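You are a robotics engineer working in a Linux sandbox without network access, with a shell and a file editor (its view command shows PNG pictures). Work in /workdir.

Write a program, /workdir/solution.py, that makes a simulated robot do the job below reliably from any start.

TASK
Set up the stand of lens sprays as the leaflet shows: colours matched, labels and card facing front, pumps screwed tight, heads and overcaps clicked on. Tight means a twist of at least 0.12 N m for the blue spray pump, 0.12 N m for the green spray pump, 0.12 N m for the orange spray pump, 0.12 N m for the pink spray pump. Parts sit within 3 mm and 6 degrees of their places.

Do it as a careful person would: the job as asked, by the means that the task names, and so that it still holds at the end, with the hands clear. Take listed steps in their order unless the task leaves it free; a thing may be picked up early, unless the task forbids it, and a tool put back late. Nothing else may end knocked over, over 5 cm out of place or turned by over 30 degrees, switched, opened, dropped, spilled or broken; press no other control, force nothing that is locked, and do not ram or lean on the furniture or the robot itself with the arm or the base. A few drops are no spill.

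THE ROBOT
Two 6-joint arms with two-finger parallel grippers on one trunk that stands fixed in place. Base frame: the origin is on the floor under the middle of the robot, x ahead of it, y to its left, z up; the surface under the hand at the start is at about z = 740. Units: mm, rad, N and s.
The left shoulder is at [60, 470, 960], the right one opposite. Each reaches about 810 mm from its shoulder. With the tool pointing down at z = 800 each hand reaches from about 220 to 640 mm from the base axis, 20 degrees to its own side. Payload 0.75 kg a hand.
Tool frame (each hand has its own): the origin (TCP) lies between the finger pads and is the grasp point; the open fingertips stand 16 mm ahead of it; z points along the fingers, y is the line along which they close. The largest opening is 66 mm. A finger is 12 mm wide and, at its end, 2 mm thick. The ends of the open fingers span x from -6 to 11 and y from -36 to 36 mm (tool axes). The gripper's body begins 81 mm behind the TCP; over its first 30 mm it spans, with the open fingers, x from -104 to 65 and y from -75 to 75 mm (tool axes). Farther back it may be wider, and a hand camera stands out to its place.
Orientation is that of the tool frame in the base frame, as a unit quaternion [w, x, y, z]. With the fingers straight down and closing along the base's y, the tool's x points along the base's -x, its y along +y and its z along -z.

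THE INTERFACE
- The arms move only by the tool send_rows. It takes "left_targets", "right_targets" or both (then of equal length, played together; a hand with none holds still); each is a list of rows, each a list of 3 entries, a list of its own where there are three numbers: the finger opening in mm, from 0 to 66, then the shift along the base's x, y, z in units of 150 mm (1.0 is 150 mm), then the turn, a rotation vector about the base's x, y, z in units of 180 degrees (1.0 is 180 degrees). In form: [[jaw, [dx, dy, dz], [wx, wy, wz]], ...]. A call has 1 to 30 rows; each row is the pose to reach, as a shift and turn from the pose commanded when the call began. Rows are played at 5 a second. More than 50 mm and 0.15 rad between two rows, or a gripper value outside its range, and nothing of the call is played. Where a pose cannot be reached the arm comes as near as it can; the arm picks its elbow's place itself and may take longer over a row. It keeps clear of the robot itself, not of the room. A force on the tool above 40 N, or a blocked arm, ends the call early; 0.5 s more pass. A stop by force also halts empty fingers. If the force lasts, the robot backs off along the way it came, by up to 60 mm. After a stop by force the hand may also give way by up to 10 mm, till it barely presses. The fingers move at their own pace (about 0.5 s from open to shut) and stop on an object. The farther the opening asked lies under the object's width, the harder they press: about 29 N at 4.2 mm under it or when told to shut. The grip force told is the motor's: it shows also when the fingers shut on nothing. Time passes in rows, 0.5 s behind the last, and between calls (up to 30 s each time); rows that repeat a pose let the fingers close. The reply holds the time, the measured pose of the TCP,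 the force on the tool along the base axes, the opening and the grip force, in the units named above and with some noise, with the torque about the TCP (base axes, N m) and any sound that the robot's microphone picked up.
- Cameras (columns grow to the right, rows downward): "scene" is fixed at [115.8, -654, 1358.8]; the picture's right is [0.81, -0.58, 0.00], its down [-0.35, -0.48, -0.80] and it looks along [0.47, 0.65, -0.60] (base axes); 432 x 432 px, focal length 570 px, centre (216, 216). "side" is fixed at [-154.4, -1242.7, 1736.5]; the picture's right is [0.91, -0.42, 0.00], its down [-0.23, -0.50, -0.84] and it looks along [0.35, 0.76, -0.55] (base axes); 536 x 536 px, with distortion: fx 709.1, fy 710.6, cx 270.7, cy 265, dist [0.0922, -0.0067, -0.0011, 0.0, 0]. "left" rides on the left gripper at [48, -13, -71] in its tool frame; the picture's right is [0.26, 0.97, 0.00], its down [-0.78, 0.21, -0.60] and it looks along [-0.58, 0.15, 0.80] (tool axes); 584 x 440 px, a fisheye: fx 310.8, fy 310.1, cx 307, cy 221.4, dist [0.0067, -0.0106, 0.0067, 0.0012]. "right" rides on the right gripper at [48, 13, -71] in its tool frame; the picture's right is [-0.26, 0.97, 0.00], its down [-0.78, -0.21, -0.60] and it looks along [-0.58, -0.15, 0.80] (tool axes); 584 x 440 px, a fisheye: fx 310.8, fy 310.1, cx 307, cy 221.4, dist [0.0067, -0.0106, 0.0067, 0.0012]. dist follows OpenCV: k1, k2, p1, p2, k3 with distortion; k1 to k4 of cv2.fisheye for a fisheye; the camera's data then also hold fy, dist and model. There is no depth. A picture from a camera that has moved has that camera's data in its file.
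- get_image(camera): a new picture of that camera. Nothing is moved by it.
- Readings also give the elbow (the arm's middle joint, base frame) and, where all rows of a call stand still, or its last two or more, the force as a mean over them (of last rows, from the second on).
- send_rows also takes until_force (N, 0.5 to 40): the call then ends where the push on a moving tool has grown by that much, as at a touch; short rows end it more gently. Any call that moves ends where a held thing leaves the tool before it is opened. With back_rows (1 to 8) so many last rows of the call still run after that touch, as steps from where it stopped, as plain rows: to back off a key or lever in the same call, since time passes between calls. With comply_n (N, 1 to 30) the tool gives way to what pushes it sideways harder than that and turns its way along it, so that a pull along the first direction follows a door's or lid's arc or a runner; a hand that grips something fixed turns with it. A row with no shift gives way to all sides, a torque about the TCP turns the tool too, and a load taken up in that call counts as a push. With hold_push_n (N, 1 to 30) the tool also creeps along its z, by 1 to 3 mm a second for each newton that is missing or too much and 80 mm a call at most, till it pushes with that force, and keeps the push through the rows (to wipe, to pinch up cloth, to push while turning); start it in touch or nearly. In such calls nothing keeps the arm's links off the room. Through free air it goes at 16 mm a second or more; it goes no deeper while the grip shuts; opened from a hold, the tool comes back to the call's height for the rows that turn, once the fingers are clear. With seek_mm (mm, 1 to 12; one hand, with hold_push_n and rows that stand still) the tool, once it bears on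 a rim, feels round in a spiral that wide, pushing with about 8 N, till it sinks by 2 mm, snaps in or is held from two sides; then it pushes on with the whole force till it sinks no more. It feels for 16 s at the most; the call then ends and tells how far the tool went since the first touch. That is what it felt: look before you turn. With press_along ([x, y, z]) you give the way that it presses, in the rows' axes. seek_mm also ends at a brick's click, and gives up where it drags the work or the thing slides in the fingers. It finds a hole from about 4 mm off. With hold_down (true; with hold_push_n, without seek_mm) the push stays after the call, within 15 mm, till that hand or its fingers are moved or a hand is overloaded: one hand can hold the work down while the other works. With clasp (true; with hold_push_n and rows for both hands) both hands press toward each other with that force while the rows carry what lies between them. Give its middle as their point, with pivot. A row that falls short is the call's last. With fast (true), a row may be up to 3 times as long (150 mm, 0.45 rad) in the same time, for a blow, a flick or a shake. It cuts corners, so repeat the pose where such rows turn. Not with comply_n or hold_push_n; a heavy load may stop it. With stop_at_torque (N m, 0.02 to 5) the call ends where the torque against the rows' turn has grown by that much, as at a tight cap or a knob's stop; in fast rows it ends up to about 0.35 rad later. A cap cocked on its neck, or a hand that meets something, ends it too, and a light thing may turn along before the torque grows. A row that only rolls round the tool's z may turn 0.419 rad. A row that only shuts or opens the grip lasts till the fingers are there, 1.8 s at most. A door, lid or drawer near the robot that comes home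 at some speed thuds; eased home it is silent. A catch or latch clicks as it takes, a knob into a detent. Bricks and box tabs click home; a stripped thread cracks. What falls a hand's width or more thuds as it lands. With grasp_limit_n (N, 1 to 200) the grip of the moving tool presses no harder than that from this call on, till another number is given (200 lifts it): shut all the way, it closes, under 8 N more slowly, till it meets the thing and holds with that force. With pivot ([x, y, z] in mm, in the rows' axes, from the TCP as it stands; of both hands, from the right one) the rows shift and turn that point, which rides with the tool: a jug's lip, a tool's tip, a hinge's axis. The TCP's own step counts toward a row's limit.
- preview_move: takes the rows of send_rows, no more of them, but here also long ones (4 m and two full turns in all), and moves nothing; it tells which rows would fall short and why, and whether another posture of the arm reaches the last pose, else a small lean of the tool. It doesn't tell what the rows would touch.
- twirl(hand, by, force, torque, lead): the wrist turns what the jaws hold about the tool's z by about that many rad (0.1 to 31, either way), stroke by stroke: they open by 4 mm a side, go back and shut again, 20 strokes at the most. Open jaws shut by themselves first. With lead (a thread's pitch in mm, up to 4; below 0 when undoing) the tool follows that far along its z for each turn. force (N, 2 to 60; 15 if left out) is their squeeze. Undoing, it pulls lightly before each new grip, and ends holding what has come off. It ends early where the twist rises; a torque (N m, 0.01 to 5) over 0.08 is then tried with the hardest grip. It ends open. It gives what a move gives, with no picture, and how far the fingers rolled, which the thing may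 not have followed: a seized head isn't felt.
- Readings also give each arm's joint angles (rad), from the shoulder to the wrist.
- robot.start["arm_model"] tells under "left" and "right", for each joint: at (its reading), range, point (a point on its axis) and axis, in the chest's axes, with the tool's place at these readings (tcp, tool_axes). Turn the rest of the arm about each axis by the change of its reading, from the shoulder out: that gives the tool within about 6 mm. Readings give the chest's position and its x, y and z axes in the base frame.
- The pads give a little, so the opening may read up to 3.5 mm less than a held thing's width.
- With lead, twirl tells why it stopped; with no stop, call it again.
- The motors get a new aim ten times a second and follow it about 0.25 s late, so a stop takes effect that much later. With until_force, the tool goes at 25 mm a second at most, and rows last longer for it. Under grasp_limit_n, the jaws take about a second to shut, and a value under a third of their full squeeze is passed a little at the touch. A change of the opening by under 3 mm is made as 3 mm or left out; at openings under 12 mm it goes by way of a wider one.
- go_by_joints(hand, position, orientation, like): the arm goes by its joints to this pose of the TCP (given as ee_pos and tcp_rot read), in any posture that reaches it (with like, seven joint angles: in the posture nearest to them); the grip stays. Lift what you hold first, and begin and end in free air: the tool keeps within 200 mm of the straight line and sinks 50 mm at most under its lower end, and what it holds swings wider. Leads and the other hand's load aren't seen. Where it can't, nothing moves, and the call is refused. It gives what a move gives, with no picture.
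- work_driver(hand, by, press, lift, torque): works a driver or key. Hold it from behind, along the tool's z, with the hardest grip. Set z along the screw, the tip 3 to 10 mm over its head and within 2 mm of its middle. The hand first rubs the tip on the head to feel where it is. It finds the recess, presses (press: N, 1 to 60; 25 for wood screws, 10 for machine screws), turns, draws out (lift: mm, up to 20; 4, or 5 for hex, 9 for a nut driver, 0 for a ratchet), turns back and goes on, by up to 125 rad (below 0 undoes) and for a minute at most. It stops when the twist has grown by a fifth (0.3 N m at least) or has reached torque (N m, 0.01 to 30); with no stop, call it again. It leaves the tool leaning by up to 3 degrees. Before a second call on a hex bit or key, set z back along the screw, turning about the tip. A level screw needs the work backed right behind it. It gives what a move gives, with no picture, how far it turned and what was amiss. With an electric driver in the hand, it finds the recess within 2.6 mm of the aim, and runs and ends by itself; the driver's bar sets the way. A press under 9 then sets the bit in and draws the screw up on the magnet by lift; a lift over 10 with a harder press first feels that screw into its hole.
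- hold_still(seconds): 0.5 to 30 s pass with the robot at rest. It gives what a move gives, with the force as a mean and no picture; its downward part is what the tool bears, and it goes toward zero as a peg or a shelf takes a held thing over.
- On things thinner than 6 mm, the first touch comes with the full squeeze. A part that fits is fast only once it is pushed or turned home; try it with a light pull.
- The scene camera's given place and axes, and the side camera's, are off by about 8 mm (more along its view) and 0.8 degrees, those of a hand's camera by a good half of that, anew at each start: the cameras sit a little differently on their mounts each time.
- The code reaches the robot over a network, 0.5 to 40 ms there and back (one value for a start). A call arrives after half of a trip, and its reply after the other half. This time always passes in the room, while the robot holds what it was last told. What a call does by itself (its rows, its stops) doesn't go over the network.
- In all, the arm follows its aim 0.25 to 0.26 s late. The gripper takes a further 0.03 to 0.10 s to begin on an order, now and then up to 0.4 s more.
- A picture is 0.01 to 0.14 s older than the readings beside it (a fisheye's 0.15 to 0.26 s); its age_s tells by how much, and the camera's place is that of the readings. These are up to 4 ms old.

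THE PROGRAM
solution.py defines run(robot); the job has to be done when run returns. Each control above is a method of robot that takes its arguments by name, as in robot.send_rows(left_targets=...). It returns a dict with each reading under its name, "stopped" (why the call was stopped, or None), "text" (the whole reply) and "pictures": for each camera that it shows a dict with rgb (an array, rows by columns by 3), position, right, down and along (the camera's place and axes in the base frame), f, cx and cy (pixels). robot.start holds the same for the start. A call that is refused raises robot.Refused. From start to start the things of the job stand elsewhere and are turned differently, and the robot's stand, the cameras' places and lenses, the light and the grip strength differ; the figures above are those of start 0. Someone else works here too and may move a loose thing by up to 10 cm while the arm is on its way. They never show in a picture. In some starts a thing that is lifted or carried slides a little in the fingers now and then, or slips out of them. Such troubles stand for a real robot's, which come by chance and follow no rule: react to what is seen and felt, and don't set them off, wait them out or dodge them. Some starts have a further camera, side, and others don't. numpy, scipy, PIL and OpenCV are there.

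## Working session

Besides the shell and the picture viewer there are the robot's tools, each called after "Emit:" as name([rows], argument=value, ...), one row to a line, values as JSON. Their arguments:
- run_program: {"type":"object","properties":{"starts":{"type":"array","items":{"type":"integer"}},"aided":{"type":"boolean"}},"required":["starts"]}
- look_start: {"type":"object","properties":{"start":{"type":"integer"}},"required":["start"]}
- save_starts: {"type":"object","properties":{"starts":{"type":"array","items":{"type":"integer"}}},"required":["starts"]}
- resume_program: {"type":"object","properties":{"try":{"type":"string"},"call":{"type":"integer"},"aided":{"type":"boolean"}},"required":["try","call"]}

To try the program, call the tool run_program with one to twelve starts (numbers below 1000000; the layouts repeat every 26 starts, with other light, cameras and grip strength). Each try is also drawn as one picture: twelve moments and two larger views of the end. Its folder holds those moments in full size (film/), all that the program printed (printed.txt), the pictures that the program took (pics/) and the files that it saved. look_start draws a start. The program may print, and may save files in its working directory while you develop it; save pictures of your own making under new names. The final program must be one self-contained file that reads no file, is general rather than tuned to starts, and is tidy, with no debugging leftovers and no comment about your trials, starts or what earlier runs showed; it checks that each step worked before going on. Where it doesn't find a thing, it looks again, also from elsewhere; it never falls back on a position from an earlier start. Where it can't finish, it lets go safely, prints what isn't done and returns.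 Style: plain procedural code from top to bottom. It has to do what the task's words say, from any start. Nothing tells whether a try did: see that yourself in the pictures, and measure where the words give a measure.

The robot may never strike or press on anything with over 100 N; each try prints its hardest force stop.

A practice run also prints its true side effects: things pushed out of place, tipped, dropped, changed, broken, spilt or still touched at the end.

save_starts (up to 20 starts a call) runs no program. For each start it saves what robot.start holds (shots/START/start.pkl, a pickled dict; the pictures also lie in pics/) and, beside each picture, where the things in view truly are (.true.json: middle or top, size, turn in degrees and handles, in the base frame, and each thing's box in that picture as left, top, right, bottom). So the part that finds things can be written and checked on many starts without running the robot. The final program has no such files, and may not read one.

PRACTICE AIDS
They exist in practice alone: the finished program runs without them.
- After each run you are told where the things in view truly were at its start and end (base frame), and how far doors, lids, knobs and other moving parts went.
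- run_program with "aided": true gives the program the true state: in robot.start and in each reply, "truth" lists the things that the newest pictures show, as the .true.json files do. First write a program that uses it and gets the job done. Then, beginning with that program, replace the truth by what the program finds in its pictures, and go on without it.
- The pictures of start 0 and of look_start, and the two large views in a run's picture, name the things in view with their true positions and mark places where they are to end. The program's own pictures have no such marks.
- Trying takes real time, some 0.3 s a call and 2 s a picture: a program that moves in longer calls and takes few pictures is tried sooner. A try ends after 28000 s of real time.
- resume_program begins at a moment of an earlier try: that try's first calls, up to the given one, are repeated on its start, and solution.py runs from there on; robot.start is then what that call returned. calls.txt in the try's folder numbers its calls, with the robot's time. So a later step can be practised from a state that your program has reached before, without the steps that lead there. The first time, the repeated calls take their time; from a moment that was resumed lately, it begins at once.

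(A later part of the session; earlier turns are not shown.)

```bash
cd /workdir && sed -n 1,620p solution.py
```

```text
"""Sets up the stand of lens sprays: bottles, pumps, heads, overcaps and header card."""
import cv2
import numpy as np
from scipy import sparse
from scipy.sparse.csgraph import connected_components
from scipy.spatial import ConvexHull
from scipy.spatial.transform import Rotation


# ---------------------------------------------------------------- frames and arm geometry
# A pose is a 4 x 4 matrix in the base frame; lengths are in mm, angles in rad.

HANDS = ("left", "right")
SIDE = {"left": -1.0, "right": 1.0}
OTHER = {"left": "right", "right": "left"}
UPPER_ARM, FOREARM, TOOL_LENGTH, ELBOW_BEND = 305.85, 300.0, 199.7, 0.196
TOOL_AXES = np.array([[0.0, 0, 1], [0, 1, 0], [-1, 0, 0]])
# the joint angles that moves are planned in, and the wider stops that the motors' aim is kept in
JOINT_LOW = np.array([-1.2, -1.0, 0.44, -2.0, 0.25, -2.9])
JOINT_HIGH = np.array([2.6, 1.2, 2.75, 2.0, 2.1, 2.9])
JOINT_STOPS = np.array([[-2.9, -1.7, 0.3, -2.9, -1.7, -2.95], [2.9, 1.218, 3.0, 2.9, 2.17, 2.95]])
UP, FRONT = np.array([0.0, 0, 1]), np.array([-1.0, 0, 0])
DEG = np.pi / 180

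STATE = {}


class Failed(Exception):
    """A step could not be done."""


def turn(axis, angle):
    """Rotation matrices about the x (0), y (1) or z (2) axis."""
    angle = np.asarray(angle, float)
    i, j = (axis + 1) % 3, (axis + 2) % 3
    rot = np.zeros(angle.shape + (3, 3))
    rot[..., axis, axis] = 1
    rot[..., i, i] = rot[..., j, j] = np.cos(angle)
    rot[..., j, i] = np.sin(angle)
    rot[..., i, j] = -np.sin(angle)
    return rot


def pose(place=(0, 0, 0), rot=np.eye(3)):
    place = np.asarray(place, float)
    frame = np.zeros(np.broadcast_shapes(place.shape[:-1], rot.shape[:-2]) + (4, 4))
    frame[..., :3, :3], frame[..., :3, 3], frame[..., 3, 3] = rot, place, 1
    return frame


def inverse(frame):
    return np.linalg.inv(frame)


def moved(frame, shift):
    return pose(frame[..., :3, 3] + shift, frame[..., :3, :3])


def apply(frame, points):
    return np.asarray(points, float) @ frame[..., :3, :3].swapaxes(-1, -2) + (
        frame[..., None, :3, 3] if np.ndim(points) > 1 else frame[..., :3, 3])


def rotvec(rot):
    return Rotation.from_matrix(rot).as_rotvec()


def spin(vector):
    return Rotation.from_rotvec(vector).as_matrix()


def norm(vectors):
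    return np.linalg.norm(vectors, axis=-1)


def unit(vectors):
    return vectors / (norm(vectors)[..., None] + 1e-12)


def wrap(angle):
    return (angle + np.pi) % (2 * np.pi) - np.pi


def aimed(heading, pitch, roll=0.0):
    """Tool axes with the fingers pointing along a heading and pitched down."""
    return turn(2, heading) @ turn(1, pitch) @ turn(0, roll) @ TOOL_AXES


def shoulder(hand):
    return np.array([60.0, -470 * SIDE[hand], 960])


def linkage(hand, q):
    """Tool pose, joint places and joint axes for one or many sets of six joint angles."""
    side, q = SIDE[hand], np.moveaxis(np.asarray(q, float), -1, 0)
    waist = turn(2, side * q[0])
    base = shoulder(hand) + 0 * waist[..., 2]
    elbow = base + (waist @ turn(1, q[1] + ELBOW_BEND))[..., 2] * UPPER_ARM
    fore = waist @ turn(1, q[1] + q[2] - np.pi / 2)
    wrist = elbow + fore[..., 0] * FOREARM
    bent = fore @ turn(0, side * q[3]) @ turn(1, q[4])
    tool = pose(wrist + bent[..., 0] * TOOL_LENGTH, bent @ turn(0, side * q[5]) @ TOOL_AXES)
    places = np.stack([base, base, elbow, wrist, wrist, wrist], -2)
    axes = np.stack([side * waist[..., 2], waist[..., 1], waist[..., 1],
                     side * fore[..., 0], bent[..., 1], side * bent[..., 0]], -2)
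    return tool, places, axes


def forward(hand, q):
    return linkage(hand, q)[0]


def jacobian(hand, q, point):
    """Shift of a point on the tool and turn of the tool for each joint's turn."""
    _, places, axes = linkage(hand, q)
    return np.vstack([np.cross(axes, point - places).T, axes.T])


def solve_joints(hand, tool):
    """Joint angles for one or many tool poses; a pose out of reach gives a stretched arm."""
    side, rot = SIDE[hand], tool[..., :3, :3]
    wrist = tool[..., :3, 3] - rot[..., 2] * TOOL_LENGTH - shoulder(hand)
    cosine = (norm(wrist) ** 2 - UPPER_ARM ** 2 - FOREARM ** 2) / (2 * UPPER_ARM * FOREARM)
    bend = np.arccos(np.clip(cosine, -1, 0.99))
    waist = np.arctan2(wrist[..., 1], wrist[..., 0])
    lean = np.arctan2(norm(wrist[..., :2]), wrist[..., 2]) - np.arctan2(
        FOREARM * np.sin(bend), UPPER_ARM + FOREARM * np.cos(bend))
    rest = (turn(2, waist) @ turn(1, lean + bend - np.pi / 2)).swapaxes(-1, -2) @ rot @ TOOL_AXES.T
    return np.stack([side * waist, lean - ELBOW_BEND, bend + ELBOW_BEND,
                     side * np.arctan2(rest[..., 1, 0], -rest[..., 2, 0]),
                     np.arccos(np.clip(rest[..., 0, 0], -1, 1)),
                     side * np.arctan2(rest[..., 0, 1], rest[..., 0, 2])], -1)


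def joint_room(hand, tool):
    """How far the joint nearest to its limit is from it (below 0: out of reach)."""
    q = solve_joints(hand, tool) - STATE["offset"][hand]
    return np.minimum(q - JOINT_LOW, JOINT_HIGH - q).min(-1)


# ---------------------------------------------------------------- moving the soft arms
# Joint angles here are true ones: the reading plus the calibrated offset. The motors' aim
# lies beyond them by the sag under gravity, the friction and a bias that is learnt on the way.

FRICTION = np.array([0.0012, 0.012, 0.005, 0.0035, 0.005, 0.003])
STIFFNESS = np.array([400.0, 250, 220, 150, 100, 20]) * 1000


def call(name, **arguments):
    try:
        reply = getattr(STATE["robot"], name)(**arguments)
    except STATE["robot"].Refused as refusal:
        raise Failed(f"{name} was refused: {refusal}")
    if "left_ee_pos" in reply:
        STATE["reading"] = reply
    heard = reply["text"].partition("heard:")[2]
    STATE["snaps"] = max(STATE["snaps"] + ("snap" in heard) - ("pop" in heard), 0)
    return reply


def read_arm(hand, reading):
    """Joint angles and tool pose as the motors report them."""
    q = np.array(reading[hand + "_joint angles"], float)[[0, 1, 3, 4, 5, 6]]
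    return q, pose(reading[hand + "_ee_pos"], forward(hand, q)[:3, :3])


def joints(hand):
    return read_arm(hand, STATE["reading"])[0] + STATE["offset"][hand]


def tool_pose(hand, reading=None):
    q, tool = read_arm(hand, reading or STATE["reading"])
    return moved(forward(hand, q + STATE["offset"][hand]), tool[:3, 3] - forward(hand, q)[:3, 3])


def opening(hand):
    return STATE["reading"][hand + "_grip_width"]


def sag(hand, q):
    tool, _, axes = linkage(hand, q)
    lever = axes @ np.cross(tool[:3, 2], -UP)
    fore = np.cos(q[1] + q[2] - np.pi / 2)
    return np.array([0, 16 * (np.sin(q[1] + ELBOW_BEND) + 0.6 * fore + 0.15 * lever[1]),
                     7 * (fore + 0.25 * lever[2]), 10 * lever[3], 6 * lever[4], 0]) / 1000


def play(hand, aims, jaw=None, pace=30.0, rest=0, **options):
    """Takes the motors' aim through joint angles, at so many mm a row."""
    if jaw is not None:
        STATE["jaw"][hand] = float(np.clip(jaw, 0, 66))
    path = [STATE["aim"][hand]]
    for aim in np.clip(np.reshape(aims, (-1, 6)), *JOINT_STOPS):
        line = np.linspace(path[-1], aim, 9)
        tools = forward(hand, line)
        turns = norm(rotvec(tools[1:, :3, :3] @ tools[:-1, :3, :3].swapaxes(1, 2)))
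        rows = max(8 * norm(np.diff(tools[:, :3, 3], axis=0)).max() / pace, 8 * turns.max() / 0.14,
                   np.abs(aim - path[-1]).max() / 0.2, 1)
        path += list(np.linspace(path[-1], aim, int(np.ceil(rows)) + 1)[1:])
    path = path[1:] + [path[-1]] * rest
    for part in np.array_split(np.array(path), (len(path) + 23) // 24):
        begin, tools = forward(hand, STATE["aim"][hand]), forward(hand, part)
        shifts = (tools[:, :3, 3] - begin[:3, 3]) / 150
        turns = rotvec(tools[:, :3, :3] @ begin[:3, :3].T) / np.pi
        rows = [[STATE["jaw"][hand], s.tolist(), t.tolist()] for s, t in zip(shifts, turns)]
        reply = call("send_rows", **{hand + "_targets": rows}, **options)
        if reply["stopped"] or "out of reach" in reply["text"]:
            resume(hand, OTHER[hand])
            raise Failed(f"the {hand} arm was stopped: {reply['stopped'] or 'out of reach'}")
        STATE["aim"][hand] = part[-1]


def resume(*hands):
    """Gives the motors of some arms a known aim, at the places where these are."""
    for hand in hands:
        STATE["aim"][hand], STATE["drag"][hand] = joints(hand) - STATE["offset"][hand], np.zeros(6)
        STATE["known"][hand] = False
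    for hand in hands:
        aim = np.clip(STATE["aim"][hand] - sag(hand, joints(hand)) + STATE["bias"][hand], *JOINT_STOPS)
        tool = forward(hand, aim)
        call("go_by_joints", hand=hand, position=tool[:3, 3].tolist(),
             orientation=np.roll(Rotation.from_matrix(tool[:3, :3]).as_quat(), 1).tolist(),
             like=np.insert(aim, 2, 0).tolist())
        STATE["aim"][hand], STATE["known"][hand] = aim, True


def drive(hand, path, force=None, point=None, **options):
    """Goes through true joint angles; with a force, the arm leans on a point with it."""
    aims, last, drag = [], joints(hand), STATE["drag"][hand]
    for q in path:
        drag = np.where(np.abs(q - last) > 0.0012, np.sign(q - last), drag)
        aim = q - STATE["offset"][hand] - sag(hand, q) + FRICTION * drag + STATE["bias"][hand]
        if force is not None:
            aim = aim + jacobian(hand, q, point)[:3].T @ force / STIFFNESS
        aims.append(aim)
        last = q
    STATE["drag"][hand] = drag
    play(hand, aims, **options)


def learn_bias(hand):
    """After a move in free air: what the aim holds beyond sag and friction."""
    q = joints(hand)
    bias = STATE["aim"][hand] - q + STATE["offset"][hand] + sag(hand, q) - FRICTION * STATE["drag"][hand]
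    STATE["bias"][hand] = np.clip(bias, -0.035, 0.035)


def line_to(hand, goal, step=12.0):
    """Joint angles along the straight way to a tool pose."""
    begin = tool_pose(hand)
    shift, twist = goal[:3, 3] - begin[:3, 3], rotvec(goal[:3, :3] @ begin[:3, :3].T)
    share = np.linspace(0, 1, int(max(norm(shift) / step, norm(twist) / 0.1)) + 2)[1:, None]
    tools = pose(begin[:3, 3] + share * shift, spin(share * twist) @ begin[:3, :3])
    path = np.clip(solve_joints(hand, tools), *(JOINT_STOPS + STATE["offset"][hand]))
    if norm((forward(hand, path) - tools)[:, :3, 3]).max() > 15 or path[:, 4].min() < 0.05:
        raise Failed(f"the {hand} arm cannot reach along its way")
    return path


def slide(hand, goal, step=12.0, **options):
    drive(hand, line_to(hand, goal, step), **options)
    learn_bias(hand)


def miss_at(hand, goal, spot, height=None):
    """How far a spot of the tool, and the tool's turn, are off a goal once the shoulder has swung it to a height."""
    tool = tool_pose(hand)
    miss = np.r_[apply(tool, spot) - apply(goal, spot), rotvec(tool[:3, :3] @ goal[:3, :3].T)]
    swing = jacobian(hand, joints(hand), apply(tool, spot))[:, 1]
    return miss if height is None else miss + swing * (height - miss[2]) / swing[2]


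def nudge(hand, change, sinking):
    """Changes the motors' aim a little, and by the friction where a light joint turns back or the shoulder begins to sink."""
    drag = np.where(np.abs(change) > (0.0003, np.inf, np.inf, 0.0008, 0.0008, 0.003), np.sign(change), STATE["drag"][hand])
    drag[1] = 1 if sinking else drag[1]
    aim = STATE["aim"][hand] + change + 0.7 * FRICTION * (drag - STATE["drag"][hand])
    STATE["drag"][hand] = drag
    play(hand, [aim], pace=4)


def steer(hand, spot, miss, drop, follow):
    """One small step: the shoulder drops, the other joints follow by their own measure, the light ones undo a miss."""
    slopes, light = jacobian(hand, joints(hand), apply(tool_pose(hand), spot)), [0, 3, 4, 5]
    weight, change = np.r_[3, 3, 0.5, np.full(3, 70.0)], np.zeros(6)
    part = slopes[:, light] * weight[:, None]
    change[light] = -np.linalg.solve(part.T @ part + 150 * np.eye(4), part.T @ (miss * weight * (1, 1, 0, 1, 1, 1)))
    whole = slopes * np.repeat([1, 300], 3)[:, None]
    plumb = np.linalg.solve(whole.T @ whole + np.diag([0, 0, 2500, 0, 0, 0]), -whole[2])
    change += plumb * follow
    change[1] -= (drop + follow * slopes[2] @ plumb) / slopes[2, 1]
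    nudge(hand, change, drop)


def descend(hand, goal, spot, entry=0.0, lowest=0.0, step=4.0, within=0.45):
    """Lowers a spot of the tool along the plumb line through its goal, steering it to the entry.

    It bears on something when it lags more than the sticky shoulder usually makes it.
    Returns the height over the goal at which it ends.
    """
    lag, usual, waited, hover = 0.0, None, 0, max(entry + 2, lowest)
    level = height = miss_at(hand, goal, spot)[2]
    for _ in range(60):
        near, guided = entry - 1.5 < height < entry + 5, height < entry - 0.5
        miss = miss_at(hand, goal, spot, entry if near else level)
        astray = not guided and norm(miss[:2]) > within
        wait = astray and height < hover + 1.5 and waited < 7
        bears = lag - (4.0 if usual is None else usual) > (4.5 if height < entry + 2 else 15)
        skids = guided and lowest < 0 and norm(miss[:2]) > 6
        if bears or skids or STATE["snaps"] or (height < lowest + 0.8 and not wait):
            break
        drop = 0 if wait else min(step, height - (hover if height > hover + 1.5 else lowest))
        follow, level = (0, entry) if near else (level - height + drop / 2, height - drop / 2)
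        steer(hand, spot, 0.8 * miss * astray, drop, follow)
        sunk = height - miss_at(hand, goal, spot)[2]
        if drop and sunk > max(0.4 * drop, 0.9):
            usual = max(lag, lag + drop - sunk, -np.inf if usual is None else usual)
        lag, waited, height = lag + (drop - sunk) * (drop > 0), waited + wait, height - sunk
    return height


def rub(hand, goal, spot):
    """Moves a spot that bears on a rim round its goal in a growing spiral; tells whether it sinks."""
    height = miss_at(hand, goal, spot)[2]
    for step in range(24):
        aside = turn(2, step * 50 * DEG)[:, 0] * (0.8 + 0.12 * step)
        steer(hand, spot, 0.8 * miss_at(hand, moved(goal, aside), spot), 0.2, 0)
        if miss_at(hand, goal, spot)[2] < height - 1.5:
            break
    return miss_at(hand, goal, spot)[2] < height - 1.5


def lift(hand, height, aside=0.0):
    """Draws the hand up, unless its load snaps on; no joint is sent on ahead of those that stick."""
    begin = moved(tool_pose(hand), aside)
    drive(hand, line_to(hand, moved(begin, 4 * UP)), pace=4)
    for _ in range(int(height / 5) + 7):
        risen = (tool_pose(hand) - begin)[2, 3]
        if STATE["snaps"]:
            return
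        if risen > height - 3:
            return learn_bias(hand)
        play(hand, [STATE["aim"][hand] + 0.85 * (solve_joints(hand, moved(begin, (risen + 7) * UP)) - joints(hand))], pace=4)
    raise Failed(f"the {hand} hand's load is stuck")


def set_jaw(hand, jaw, **options):
    play(hand, [], jaw=jaw, rest=3, **options)


def take_over(robot):
    STATE.update(robot=robot, reading=robot.start, things={}, lens={}, known={}, snaps=0)
    for name in ("offset", "mount", "aim", "drag", "bias"):
        STATE[name] = {hand: np.zeros(6) for hand in HANDS}
    STATE["jaw"] = {hand: 66.0 for hand in HANDS}
    resume(*HANDS)


# ---------------------------------------------------------------- cameras

def make_view(hand, picture, reading):
    """A hand camera's picture together with the arm's readings at that moment."""
    q, tool = read_arm(hand, reading)
    left, _, right = np.linalg.svd(np.array([picture["right"], picture["down"], picture["along"]]).T)
    view = {"hand": hand, "rgb": np.asarray(picture["rgb"], np.uint8), "q": q,
            "slip": tool[:3, 3] - forward(hand, q)[:3, 3],
            "mount": inverse(tool) @ pose(picture["position"], left @ right),
            "focal": np.array([picture["f"], picture["fy"]]),
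            "middle": np.array([picture["cx"], picture["cy"]]), "dist": np.asarray(picture["dist"]),
            "hands": {h: (tool_pose(h, reading), reading[h + "_grip_width"]) for h in HANDS}}
    place_view(view, STATE["offset"][hand], STATE["mount"][hand])
    return view


def camera_pose(view, offset, mount):
    tool = moved(forward(view["hand"], view["q"] + offset), view["slip"])
    return tool, tool @ pose(view["mount"][:3, 3] + mount[:3], spin(mount[3:]) @ view["mount"][:3, :3])


def place_view(view, offset, mount):
    tool, view["eye"] = camera_pose(view, offset, mount)
    view["hands"][view["hand"]] = (tool, view["hands"][view["hand"]][1])


def look(hand):
    picture = call("get_image", camera=hand)["pictures"][hand]
    return make_view(hand, picture, STATE["reading"])


def bent_angle(view, angle):
    k = view["dist"]
    return 1 + angle ** 2 * (k[0] + angle ** 2 * (k[1] + angle ** 2 * (k[2] + angle ** 2 * k[3])))


def project(view, points):
    """Pixels of points of the base frame."""
    local = (points - view["eye"][:3, 3]) @ view["eye"][:3, :3]
    angle = np.minimum(np.arctan2(norm(local[..., :2]), local[..., 2]), 1.5)
    return view["middle"] + view["focal"] * unit(local[..., :2]) * (angle * bent_angle(view, angle))[..., None]


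def local_rays(view, pixels):
    flat = (np.asarray(pixels, float) - view["middle"]) / view["focal"]
    angle = norm(flat)
    for _ in range(5):
        angle = norm(flat) / bent_angle(view, angle)
    return np.concatenate([unit(flat) * np.sin(angle)[..., None], np.cos(angle)[..., None]], -1)


def rays(view, pixels):
    return local_rays(view, pixels) @ view["eye"][:3, :3].T


def in_picture(view, pixels, margin=2):
    rows, columns = view["rgb"].shape[:2]
    return ((pixels >= margin) & (pixels <= (columns - 1 - margin, rows - 1 - margin))).all(-1) & (
        norm((pixels - view["middle"]) / view["focal"]) < 1.05)


def sample(image, pixels):
    """Interpolated values of an image at pixels."""
    flat = np.asarray(pixels, np.float32).reshape(-1, 2)
    padded = np.resize(flat, (len(flat) // 1000 + 1, 1000, 2))
    values = cv2.remap(image, padded, None, cv2.INTER_LINEAR)
    return values.reshape((-1,) + image.shape[2:])[:len(flat)].reshape(np.shape(pixels)[:-1] + image.shape[2:])


# ---------------------------------------------------------------- self-calibration
# The readings are off by an angle at each joint, and each camera sits a little askew.
# Both are found by bundle adjustment over picture features seen from many postures.

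def feature_tracks(views):
    """For features seen in three pictures or more: picture number, feature number and ray."""
    sift = cv2.SIFT_create(nfeatures=1200, contrastThreshold=0.015)
    pixels, marks = [], []
    for view in views:
        points, described = sift.detectAndCompute(cv2.cvtColor(view["rgb"], cv2.COLOR_RGB2GRAY), None)
        pixels.append(np.array([point.pt for point in points]) - 0.25)
        marks.append(np.sqrt(described / described.sum(1, keepdims=True)))
    first = np.cumsum([0] + [len(p) for p in pixels])
    world = [rays(view, p) for view, p in zip(views, pixels)]
    links = []
    for i in range(len(views)):
        for j in range(i):
            gap = np.sqrt(np.maximum(2 - 2 * marks[i] @ marks[j].T, 0))
            b, two = gap.argmin(1), np.partition(gap, 1, axis=1)
            a = np.nonzero((two[:, 0] < 0.72 * two[:, 1]) & (gap.argmin(0)[b] == np.arange(len(b))))[0]
            b = b[a]
            base = unit(views[i]["eye"][:3, 3] - views[j]["eye"][:3, 3])
            across = np.abs((unit(np.cross(base, world[i][a])) * world[j][b]).sum(1))
            keep = (across < 0.1) & (norm(pixels[i][a] - pixels[j][b]) > 4)
            if keep.sum() >= 10:
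                links.append(np.c_[a + first[i], b + first[j]][keep])
    if not links:
        raise Failed("the pictures have too little in common to calibrate the arms")
    links = np.vstack(links)
    graph = sparse.coo_matrix((np.ones(len(links)), links.T), shape=(first[-1],) * 2)
    track = connected_components(graph, directed=False)[1]
    shot = np.repeat(np.arange(len(views)), np.diff(first))
    counts = np.zeros((track.max() + 1, len(views)), int)
    np.add.at(counts, (track, shot), 1)
    keep = ((counts.sum(1) >= 3) & (counts.max(1) == 1))[track]
    seen = np.vstack([local_rays(view, p) for view, p in zip(views, pixels)])
    return shot[keep], np.unique(track[keep], return_inverse=True)[1], seen[keep]


def calibrate(views):
    """Finds joint offsets and camera mounts, and with them the places from which the pictures were taken."""
    shot, track, seen = feature_tracks(views)
    count, total = len(views), track.max() + 1
    spread = np.r_[np.tile([.015, .008, .008, .04, .025, .03, .25, .25, .25, .002, .002, .003], 2),
                   np.tile([.25, .25, .25, .0008, .0008, .0008], count)]
    unknown = np.zeros(len(spread))

    def eye(number, values):
        own = values[12 * HANDS.index(views[number]["hand"]):][:12]
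        frame = camera_pose(views[number], own[:6], STATE["mount"][views[number]["hand"]] + own[6:])[1]
        wobble = values[24 + 6 * number:][:6]
        return pose(frame[:3, 3] + wobble[:3], spin(wobble[3:]) @ frame[:3, :3])

    for step in range(22):
        eyes = np.array([eye(i, unknown) for i in range(count)])
        chain = np.zeros((6 * count, len(unknown)))
        chain[:, 24:] = np.eye(6 * count)
        for i in range(count):
            for k in 12 * HANDS.index(views[i]["hand"]) + np.arange(12):
                nudged = eye(i, unknown + 1e-5 * (np.arange(len(unknown)) == k))
                chain[6 * i:6 * i + 6, k] = np.r_[nudged[:3, 3] - eyes[i, :3, 3],
                                                  rotvec(nudged[:3, :3] @ eyes[i, :3, :3].T)] / 1e-5
        origin, ray = eyes[shot, :3, 3], np.einsum("nij,nj->ni", eyes[shot, :3, :3], seen)
        across = np.eye(3) - ray[:, :, None] * ray[:, None]
        scale, weight = max(0.05 * 0.75 ** step, 0.0015), np.ones(len(shot))
        for _ in range(4):
            hold, pull = np.zeros((total, 3, 3)) + 1e-12 * np.eye(3), np.zeros((total, 3))
            np.add.at(hold, track, across * weight[:, None, None])
            np.add.at(pull, track, np.einsum("nij,nj->ni", across, origin) * weight[:, None])
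            points = np.linalg.solve(hold, pull[..., None])[..., 0]
            far, miss = norm(points[track] - origin), unit(points[track] - origin) - ray
            trust = (far > 80) / (1 + (norm(miss) / scale) ** 2) ** 2
            weight = trust / (far + 1) ** 2 + 1e-12
        root = np.sqrt(trust)[:, None, None] / max(scale, 0.002)
        by_point = across / (far[:, None, None] + 1) * root
        by_eye = np.concatenate([-by_point, -np.cross(ray[:, None], np.eye(3)) * root], 2)
        lines = np.arange(len(shot) + 1)
        of_eye = sparse.bsr_matrix((by_eye, shot, lines), shape=(3 * len(shot), 6 * count)).tocsr()
        of_point = sparse.bsr_matrix((by_point, track, lines), shape=(3 * len(shot), 3 * total)).tocsr()
        blocks = np.zeros((total, 3, 3)) + 1e-6 * np.eye(3)
        np.add.at(blocks, track, by_point.swapaxes(1, 2) @ by_point)
        loose = sparse.bsr_matrix((np.linalg.inv(blocks), np.arange(total), np.arange(total + 1))).tocsr()
        mixed, error = of_eye.T @ of_point, (miss * root[:, 0]).ravel()
        normal = chain.T @ (of_eye.T @ of_eye - mixed @ loose @ mixed.T).toarray() @ chain
        slope = chain.T @ (of_eye.T @ error - mixed @ (loose @ (of_point.T @ error)))
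        unknown -= np.linalg.solve(normal + np.diag(spread ** -2.0), slope + unknown / spread ** 2)
    good = norm(miss) < 0.004
    for number, hand in enumerate(HANDS):
        if good[np.array([view["hand"] == hand for view in views])[shot]].sum() < 200:
            raise Failed(f"the {hand} arm could not be calibrated")
    eyes = [eye(number, unknown) for number in range(count)]
    for number, hand in enumerate(HANDS):
        STATE["offset"][hand] = unknown[12 * number:][:6]
        STATE["mount"][hand] = STATE["mount"][hand] + unknown[12 * number + 6:][:6]
    for view, frame in zip(views, eyes):
        place_view(view, STATE["offset"][view["hand"]], STATE["mount"][view["hand"]])
        view["eye"] = frame


# ---------------------------------------------------------------- shapes
# A thing is a dict with its kind, its colour and its pose: in the base frame, or in the tool
# frame of the hand that holds it. Its own z points up and its front faces its own -x.

COLOURS = ("blue", "green", "orange", "pink")
FIXED = ("mat", "stand", "holder", "fixtures")
POCKETS = {colour: np.array([-14.5, 90 - 60 * k, 10]) for k, colour in enumerate(COLOURS)}
SEATS = {"pump": 62 * UP, "head": 23 * UP, "cap": 14.9 * UP}
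SLOT, GROOVE = np.array([30.5, 0, 10]), np.array([120.0, 160, 0])


def solid(corners, paint=None, rounding=0.0):
    """A convex solid: corners, face planes, and points on its edges with both faces' normals."""
    corners = np.asarray(corners, float)
    hull, edges = ConvexHull(corners), []
    normals = hull.equations[:, :3]
    for face, neighbours in enumerate(hull.neighbors):
        for k, other in enumerate(neighbours):
            if other > face and normals[face] @ normals[other] < 0.9999:
                a, b = corners[np.delete(hull.simplices[face], k)]
                count = int(np.ceil(norm(b - a) ** 0.75 / 1.6))
                edges += [[a + (b - a) * (i + 0.5) / count, unit(b - a), normals[face], normals[other]]
                          for i in range(count)]
    middle = (corners.min(0) + corners.max(0)) / 2
    return {"corners": corners, "planes": np.unique(hull.equations.round(4), axis=0), "paint": paint, "rounding": rounding,
            "edges": np.array(edges), "middle": middle, "radius": norm(corners - middle).max()}


def block(half_x, half_y, low, high, corner=0.0, paint=None, rounding=0.0, at=(0, 0)):
    """An upright prism with rounded corners: one radius, or one for each corner."""
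    angles = (np.arange(24) + 0.5) * 15 * DEG
    ring, corner = np.c_[np.cos(angles), np.sin(angles)], np.repeat(np.broadcast_to(corner, 4), 6)[:, None]
    ring = np.sign(ring) * ((half_x, half_y) - corner) + ring * corner * 1.004 + at
    return solid([[x, y, z] for x, y in np.unique(ring, axis=0) for z in (low, high)], paint, rounding)


def rod(radius, low, high, paint=None, rounding=0.0):
    return block(radius, radius, low, high, radius, paint, rounding)


def finger(side, stations):
    return solid([[x, PAD[1] + side * y, z] for z, x0, x1, y0, y1 in stations for x in (x0, x1) for y in (y0, y1)])


PAD, FINGERTIP = np.array([2.7, 0.7, 0]), np.array([7.6, 0.7, 16])
FINGER = np.array([[16, -2.1, 7.6, 0, 2.65], [-20, -14.9, 15.1, 3.55, 17.4], [-36, -22, 18.5, 5, 24],
                   [-47, -27, 26, 6, 28], [-80, -24, 22, 7, 28]])
SHAPES = {
    "bottle": [block(16.7, 16.7, 0, 62, 3.8, "own"), rod(8.2, 58, 74, "own")],
    "pump": [rod(12.55, 0, 14.8, "own", 1.6), rod(8.95, 10, 20.1, "own", 1.8), rod(1.95, 20.1, 29.9, "white", 1.7),
             rod(1.5, -50, 3, "white")],
    "head": [block(6.65, 6.65, 0, 14.1, (3.2, 3.2, 6.65, 6.65), "own"),
             solid(rod(2.15, 6.4, 6.8)["corners"] @ turn(1, np.pi / 2) + 9.5 * UP, "white")],
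    "cap": [rod(11, 0, 26.8, "own")],
    "card": [block(1.5, 110, 0, 170)] + [block(0.1, 24.4, 24, 117.3, 0, colour, at=(-1.6, 53.75 * (1.5 - k)))
                                         for k, colour in enumerate(COLOURS)],
    "stand": [block(44.8, 134.9, 0, 30, 6, "dark"), block(1.9, 110.5, 28.4, 28.5, 0, "shade", at=SLOT[:2])] + [
        block(17.4, 17.4, 28.4, 28.5, 0, "shade", at=place[:2]) for place in POCKETS.values()],
    "holder": [block(13.8, 120.5, 0, 17, at=GROOVE[:2]), block(1.85, 110.3, 16.9, 17, 0, "shade", at=GROOVE[:2])],
    "fixtures": [block(20, 120, 0, 56, at=(117, -168)), block(30, 400, -10, 290, at=(185, -335)),
                 block(170, 150, -10, 60, at=(-25, -480)), block(20, 900, -10, 600, at=(305, 0))],
    "mat": [block(171, 295, -9, 0, at=(-24, 0)), block(600, 900, -30, -9)],
}
FINGERS = {side: [finger(side, FINGER[:3]), finger(side, FINGER[2:])] for side in (-1, 1)}


def the(kind, colour=None):
    if (kind, colour) not in STATE["things"]:
        raise Failed(f"the {colour} {kind} is not found")
    return STATE["things"][kind, colour]


def place_of(thing, view=None):
    """A thing's pose in the base frame, now or when a picture was taken."""
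    if not thing.get("hand"):
        return thing["pose"]
    return (view["hands"][thing["hand"]][0] if view else tool_pose(thing["hand"])) @ thing["pose"]


def riders(base):
    """The things that sit on a base, and those that sit on them."""
    seated = [thing for thing in STATE["things"].values() if thing.get("base") is base]
    return seated + [top for thing in seated for top in riders(thing)]


def put(thing, frame):
    """Gives a thing a new pose; its riders go along."""
    change = frame @ inverse(thing["pose"])
    for rider in riders(thing):
        rider["pose"] = change @ rider["pose"]
    thing["pose"] = frame


def seat_on(thing, base, seat):
```

```bash
cd /workdir && grep -n "total" src/e_see.py src/h_find.py | head; sed -n '/^def colour_match/,/^def /p' solution.py; awk 'length>140' solution.py; cat /tmp/sm.py
```

```text
src/h_find.py:103:        for total, shell in zip(sums, shells):
src/h_find.py:108:            total += np.stack([painted(view, world, thing["colour"]) * shown, shown], 1).reshape(len(own), -1, 2).sum(1)
src/h_find.py:114:    total, (on, beside, facing, least) = 0.0, mark
src/h_find.py:122:            total += weight * np.clip((contrast - abs(least)) / 0.22, -1, 1.5)
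src/h_find.py:123:    return total
def colour_match(thing, views, frames=None):
    """For poses of a thing: the share of it that shows in its colour, and that of its surroundings."""
    parts = [part for part in SHAPES[thing["kind"]] if part["paint"] == "own"]
    points = np.vstack([part["corners"][::5] for part in parts])
    middle, half = (points.min(0) + points.max(0)) / 2, np.ptp(points, axis=0) / 2
    shells = [middle + (points - middle) * (1 + grow / half) for grow in (-1.8, 3.5)]
    sums = np.zeros((2, 1 if frames is None else len(frames), 2))
    for view in views:
        own = place_of(thing, view)[None] if frames is None else frames
        for total, shell in zip(sums, shells):
            world = apply(own, shell).reshape(-1, 3)
            shown = in_picture(view, project(view, world))
            if len(own) == 1:
                shown &= in_sight(view, world, [thing], paint=thing["colour"])
            total += np.stack([painted(view, world, thing["colour"]) * shown, shown], 1).reshape(len(own), -1, 2).sum(1)
    return sums[..., 0] / (sums[..., 1] + 0.15 * len(points))


def mark_shown(thing, mark, views, frame):
    cost = np.hstack([posture_cost(hand, tools, kind) + extra / 2 + (0 if hand in hands and not load_of(hand) else np.inf) for hand in HANDS])
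    tipped = [begin @ pose(7 * UP)] + [pose(pad, turn(1, side * angle)) @ pose(-pad) @ begin for angle in TIPS[thing["kind"]] for side in (1, -1)]
import os; os.chdir('/tmp')
exec(open('/workdir/dev/lib.py').read())
V,tr=load('026_start91'); S=dict(STATE)
exec(open('/workdir/solution.py').read()); STATE.update(S)
p=find_all(V[:22]); _print({k:v['sure'] for k,v in p.items()})
```

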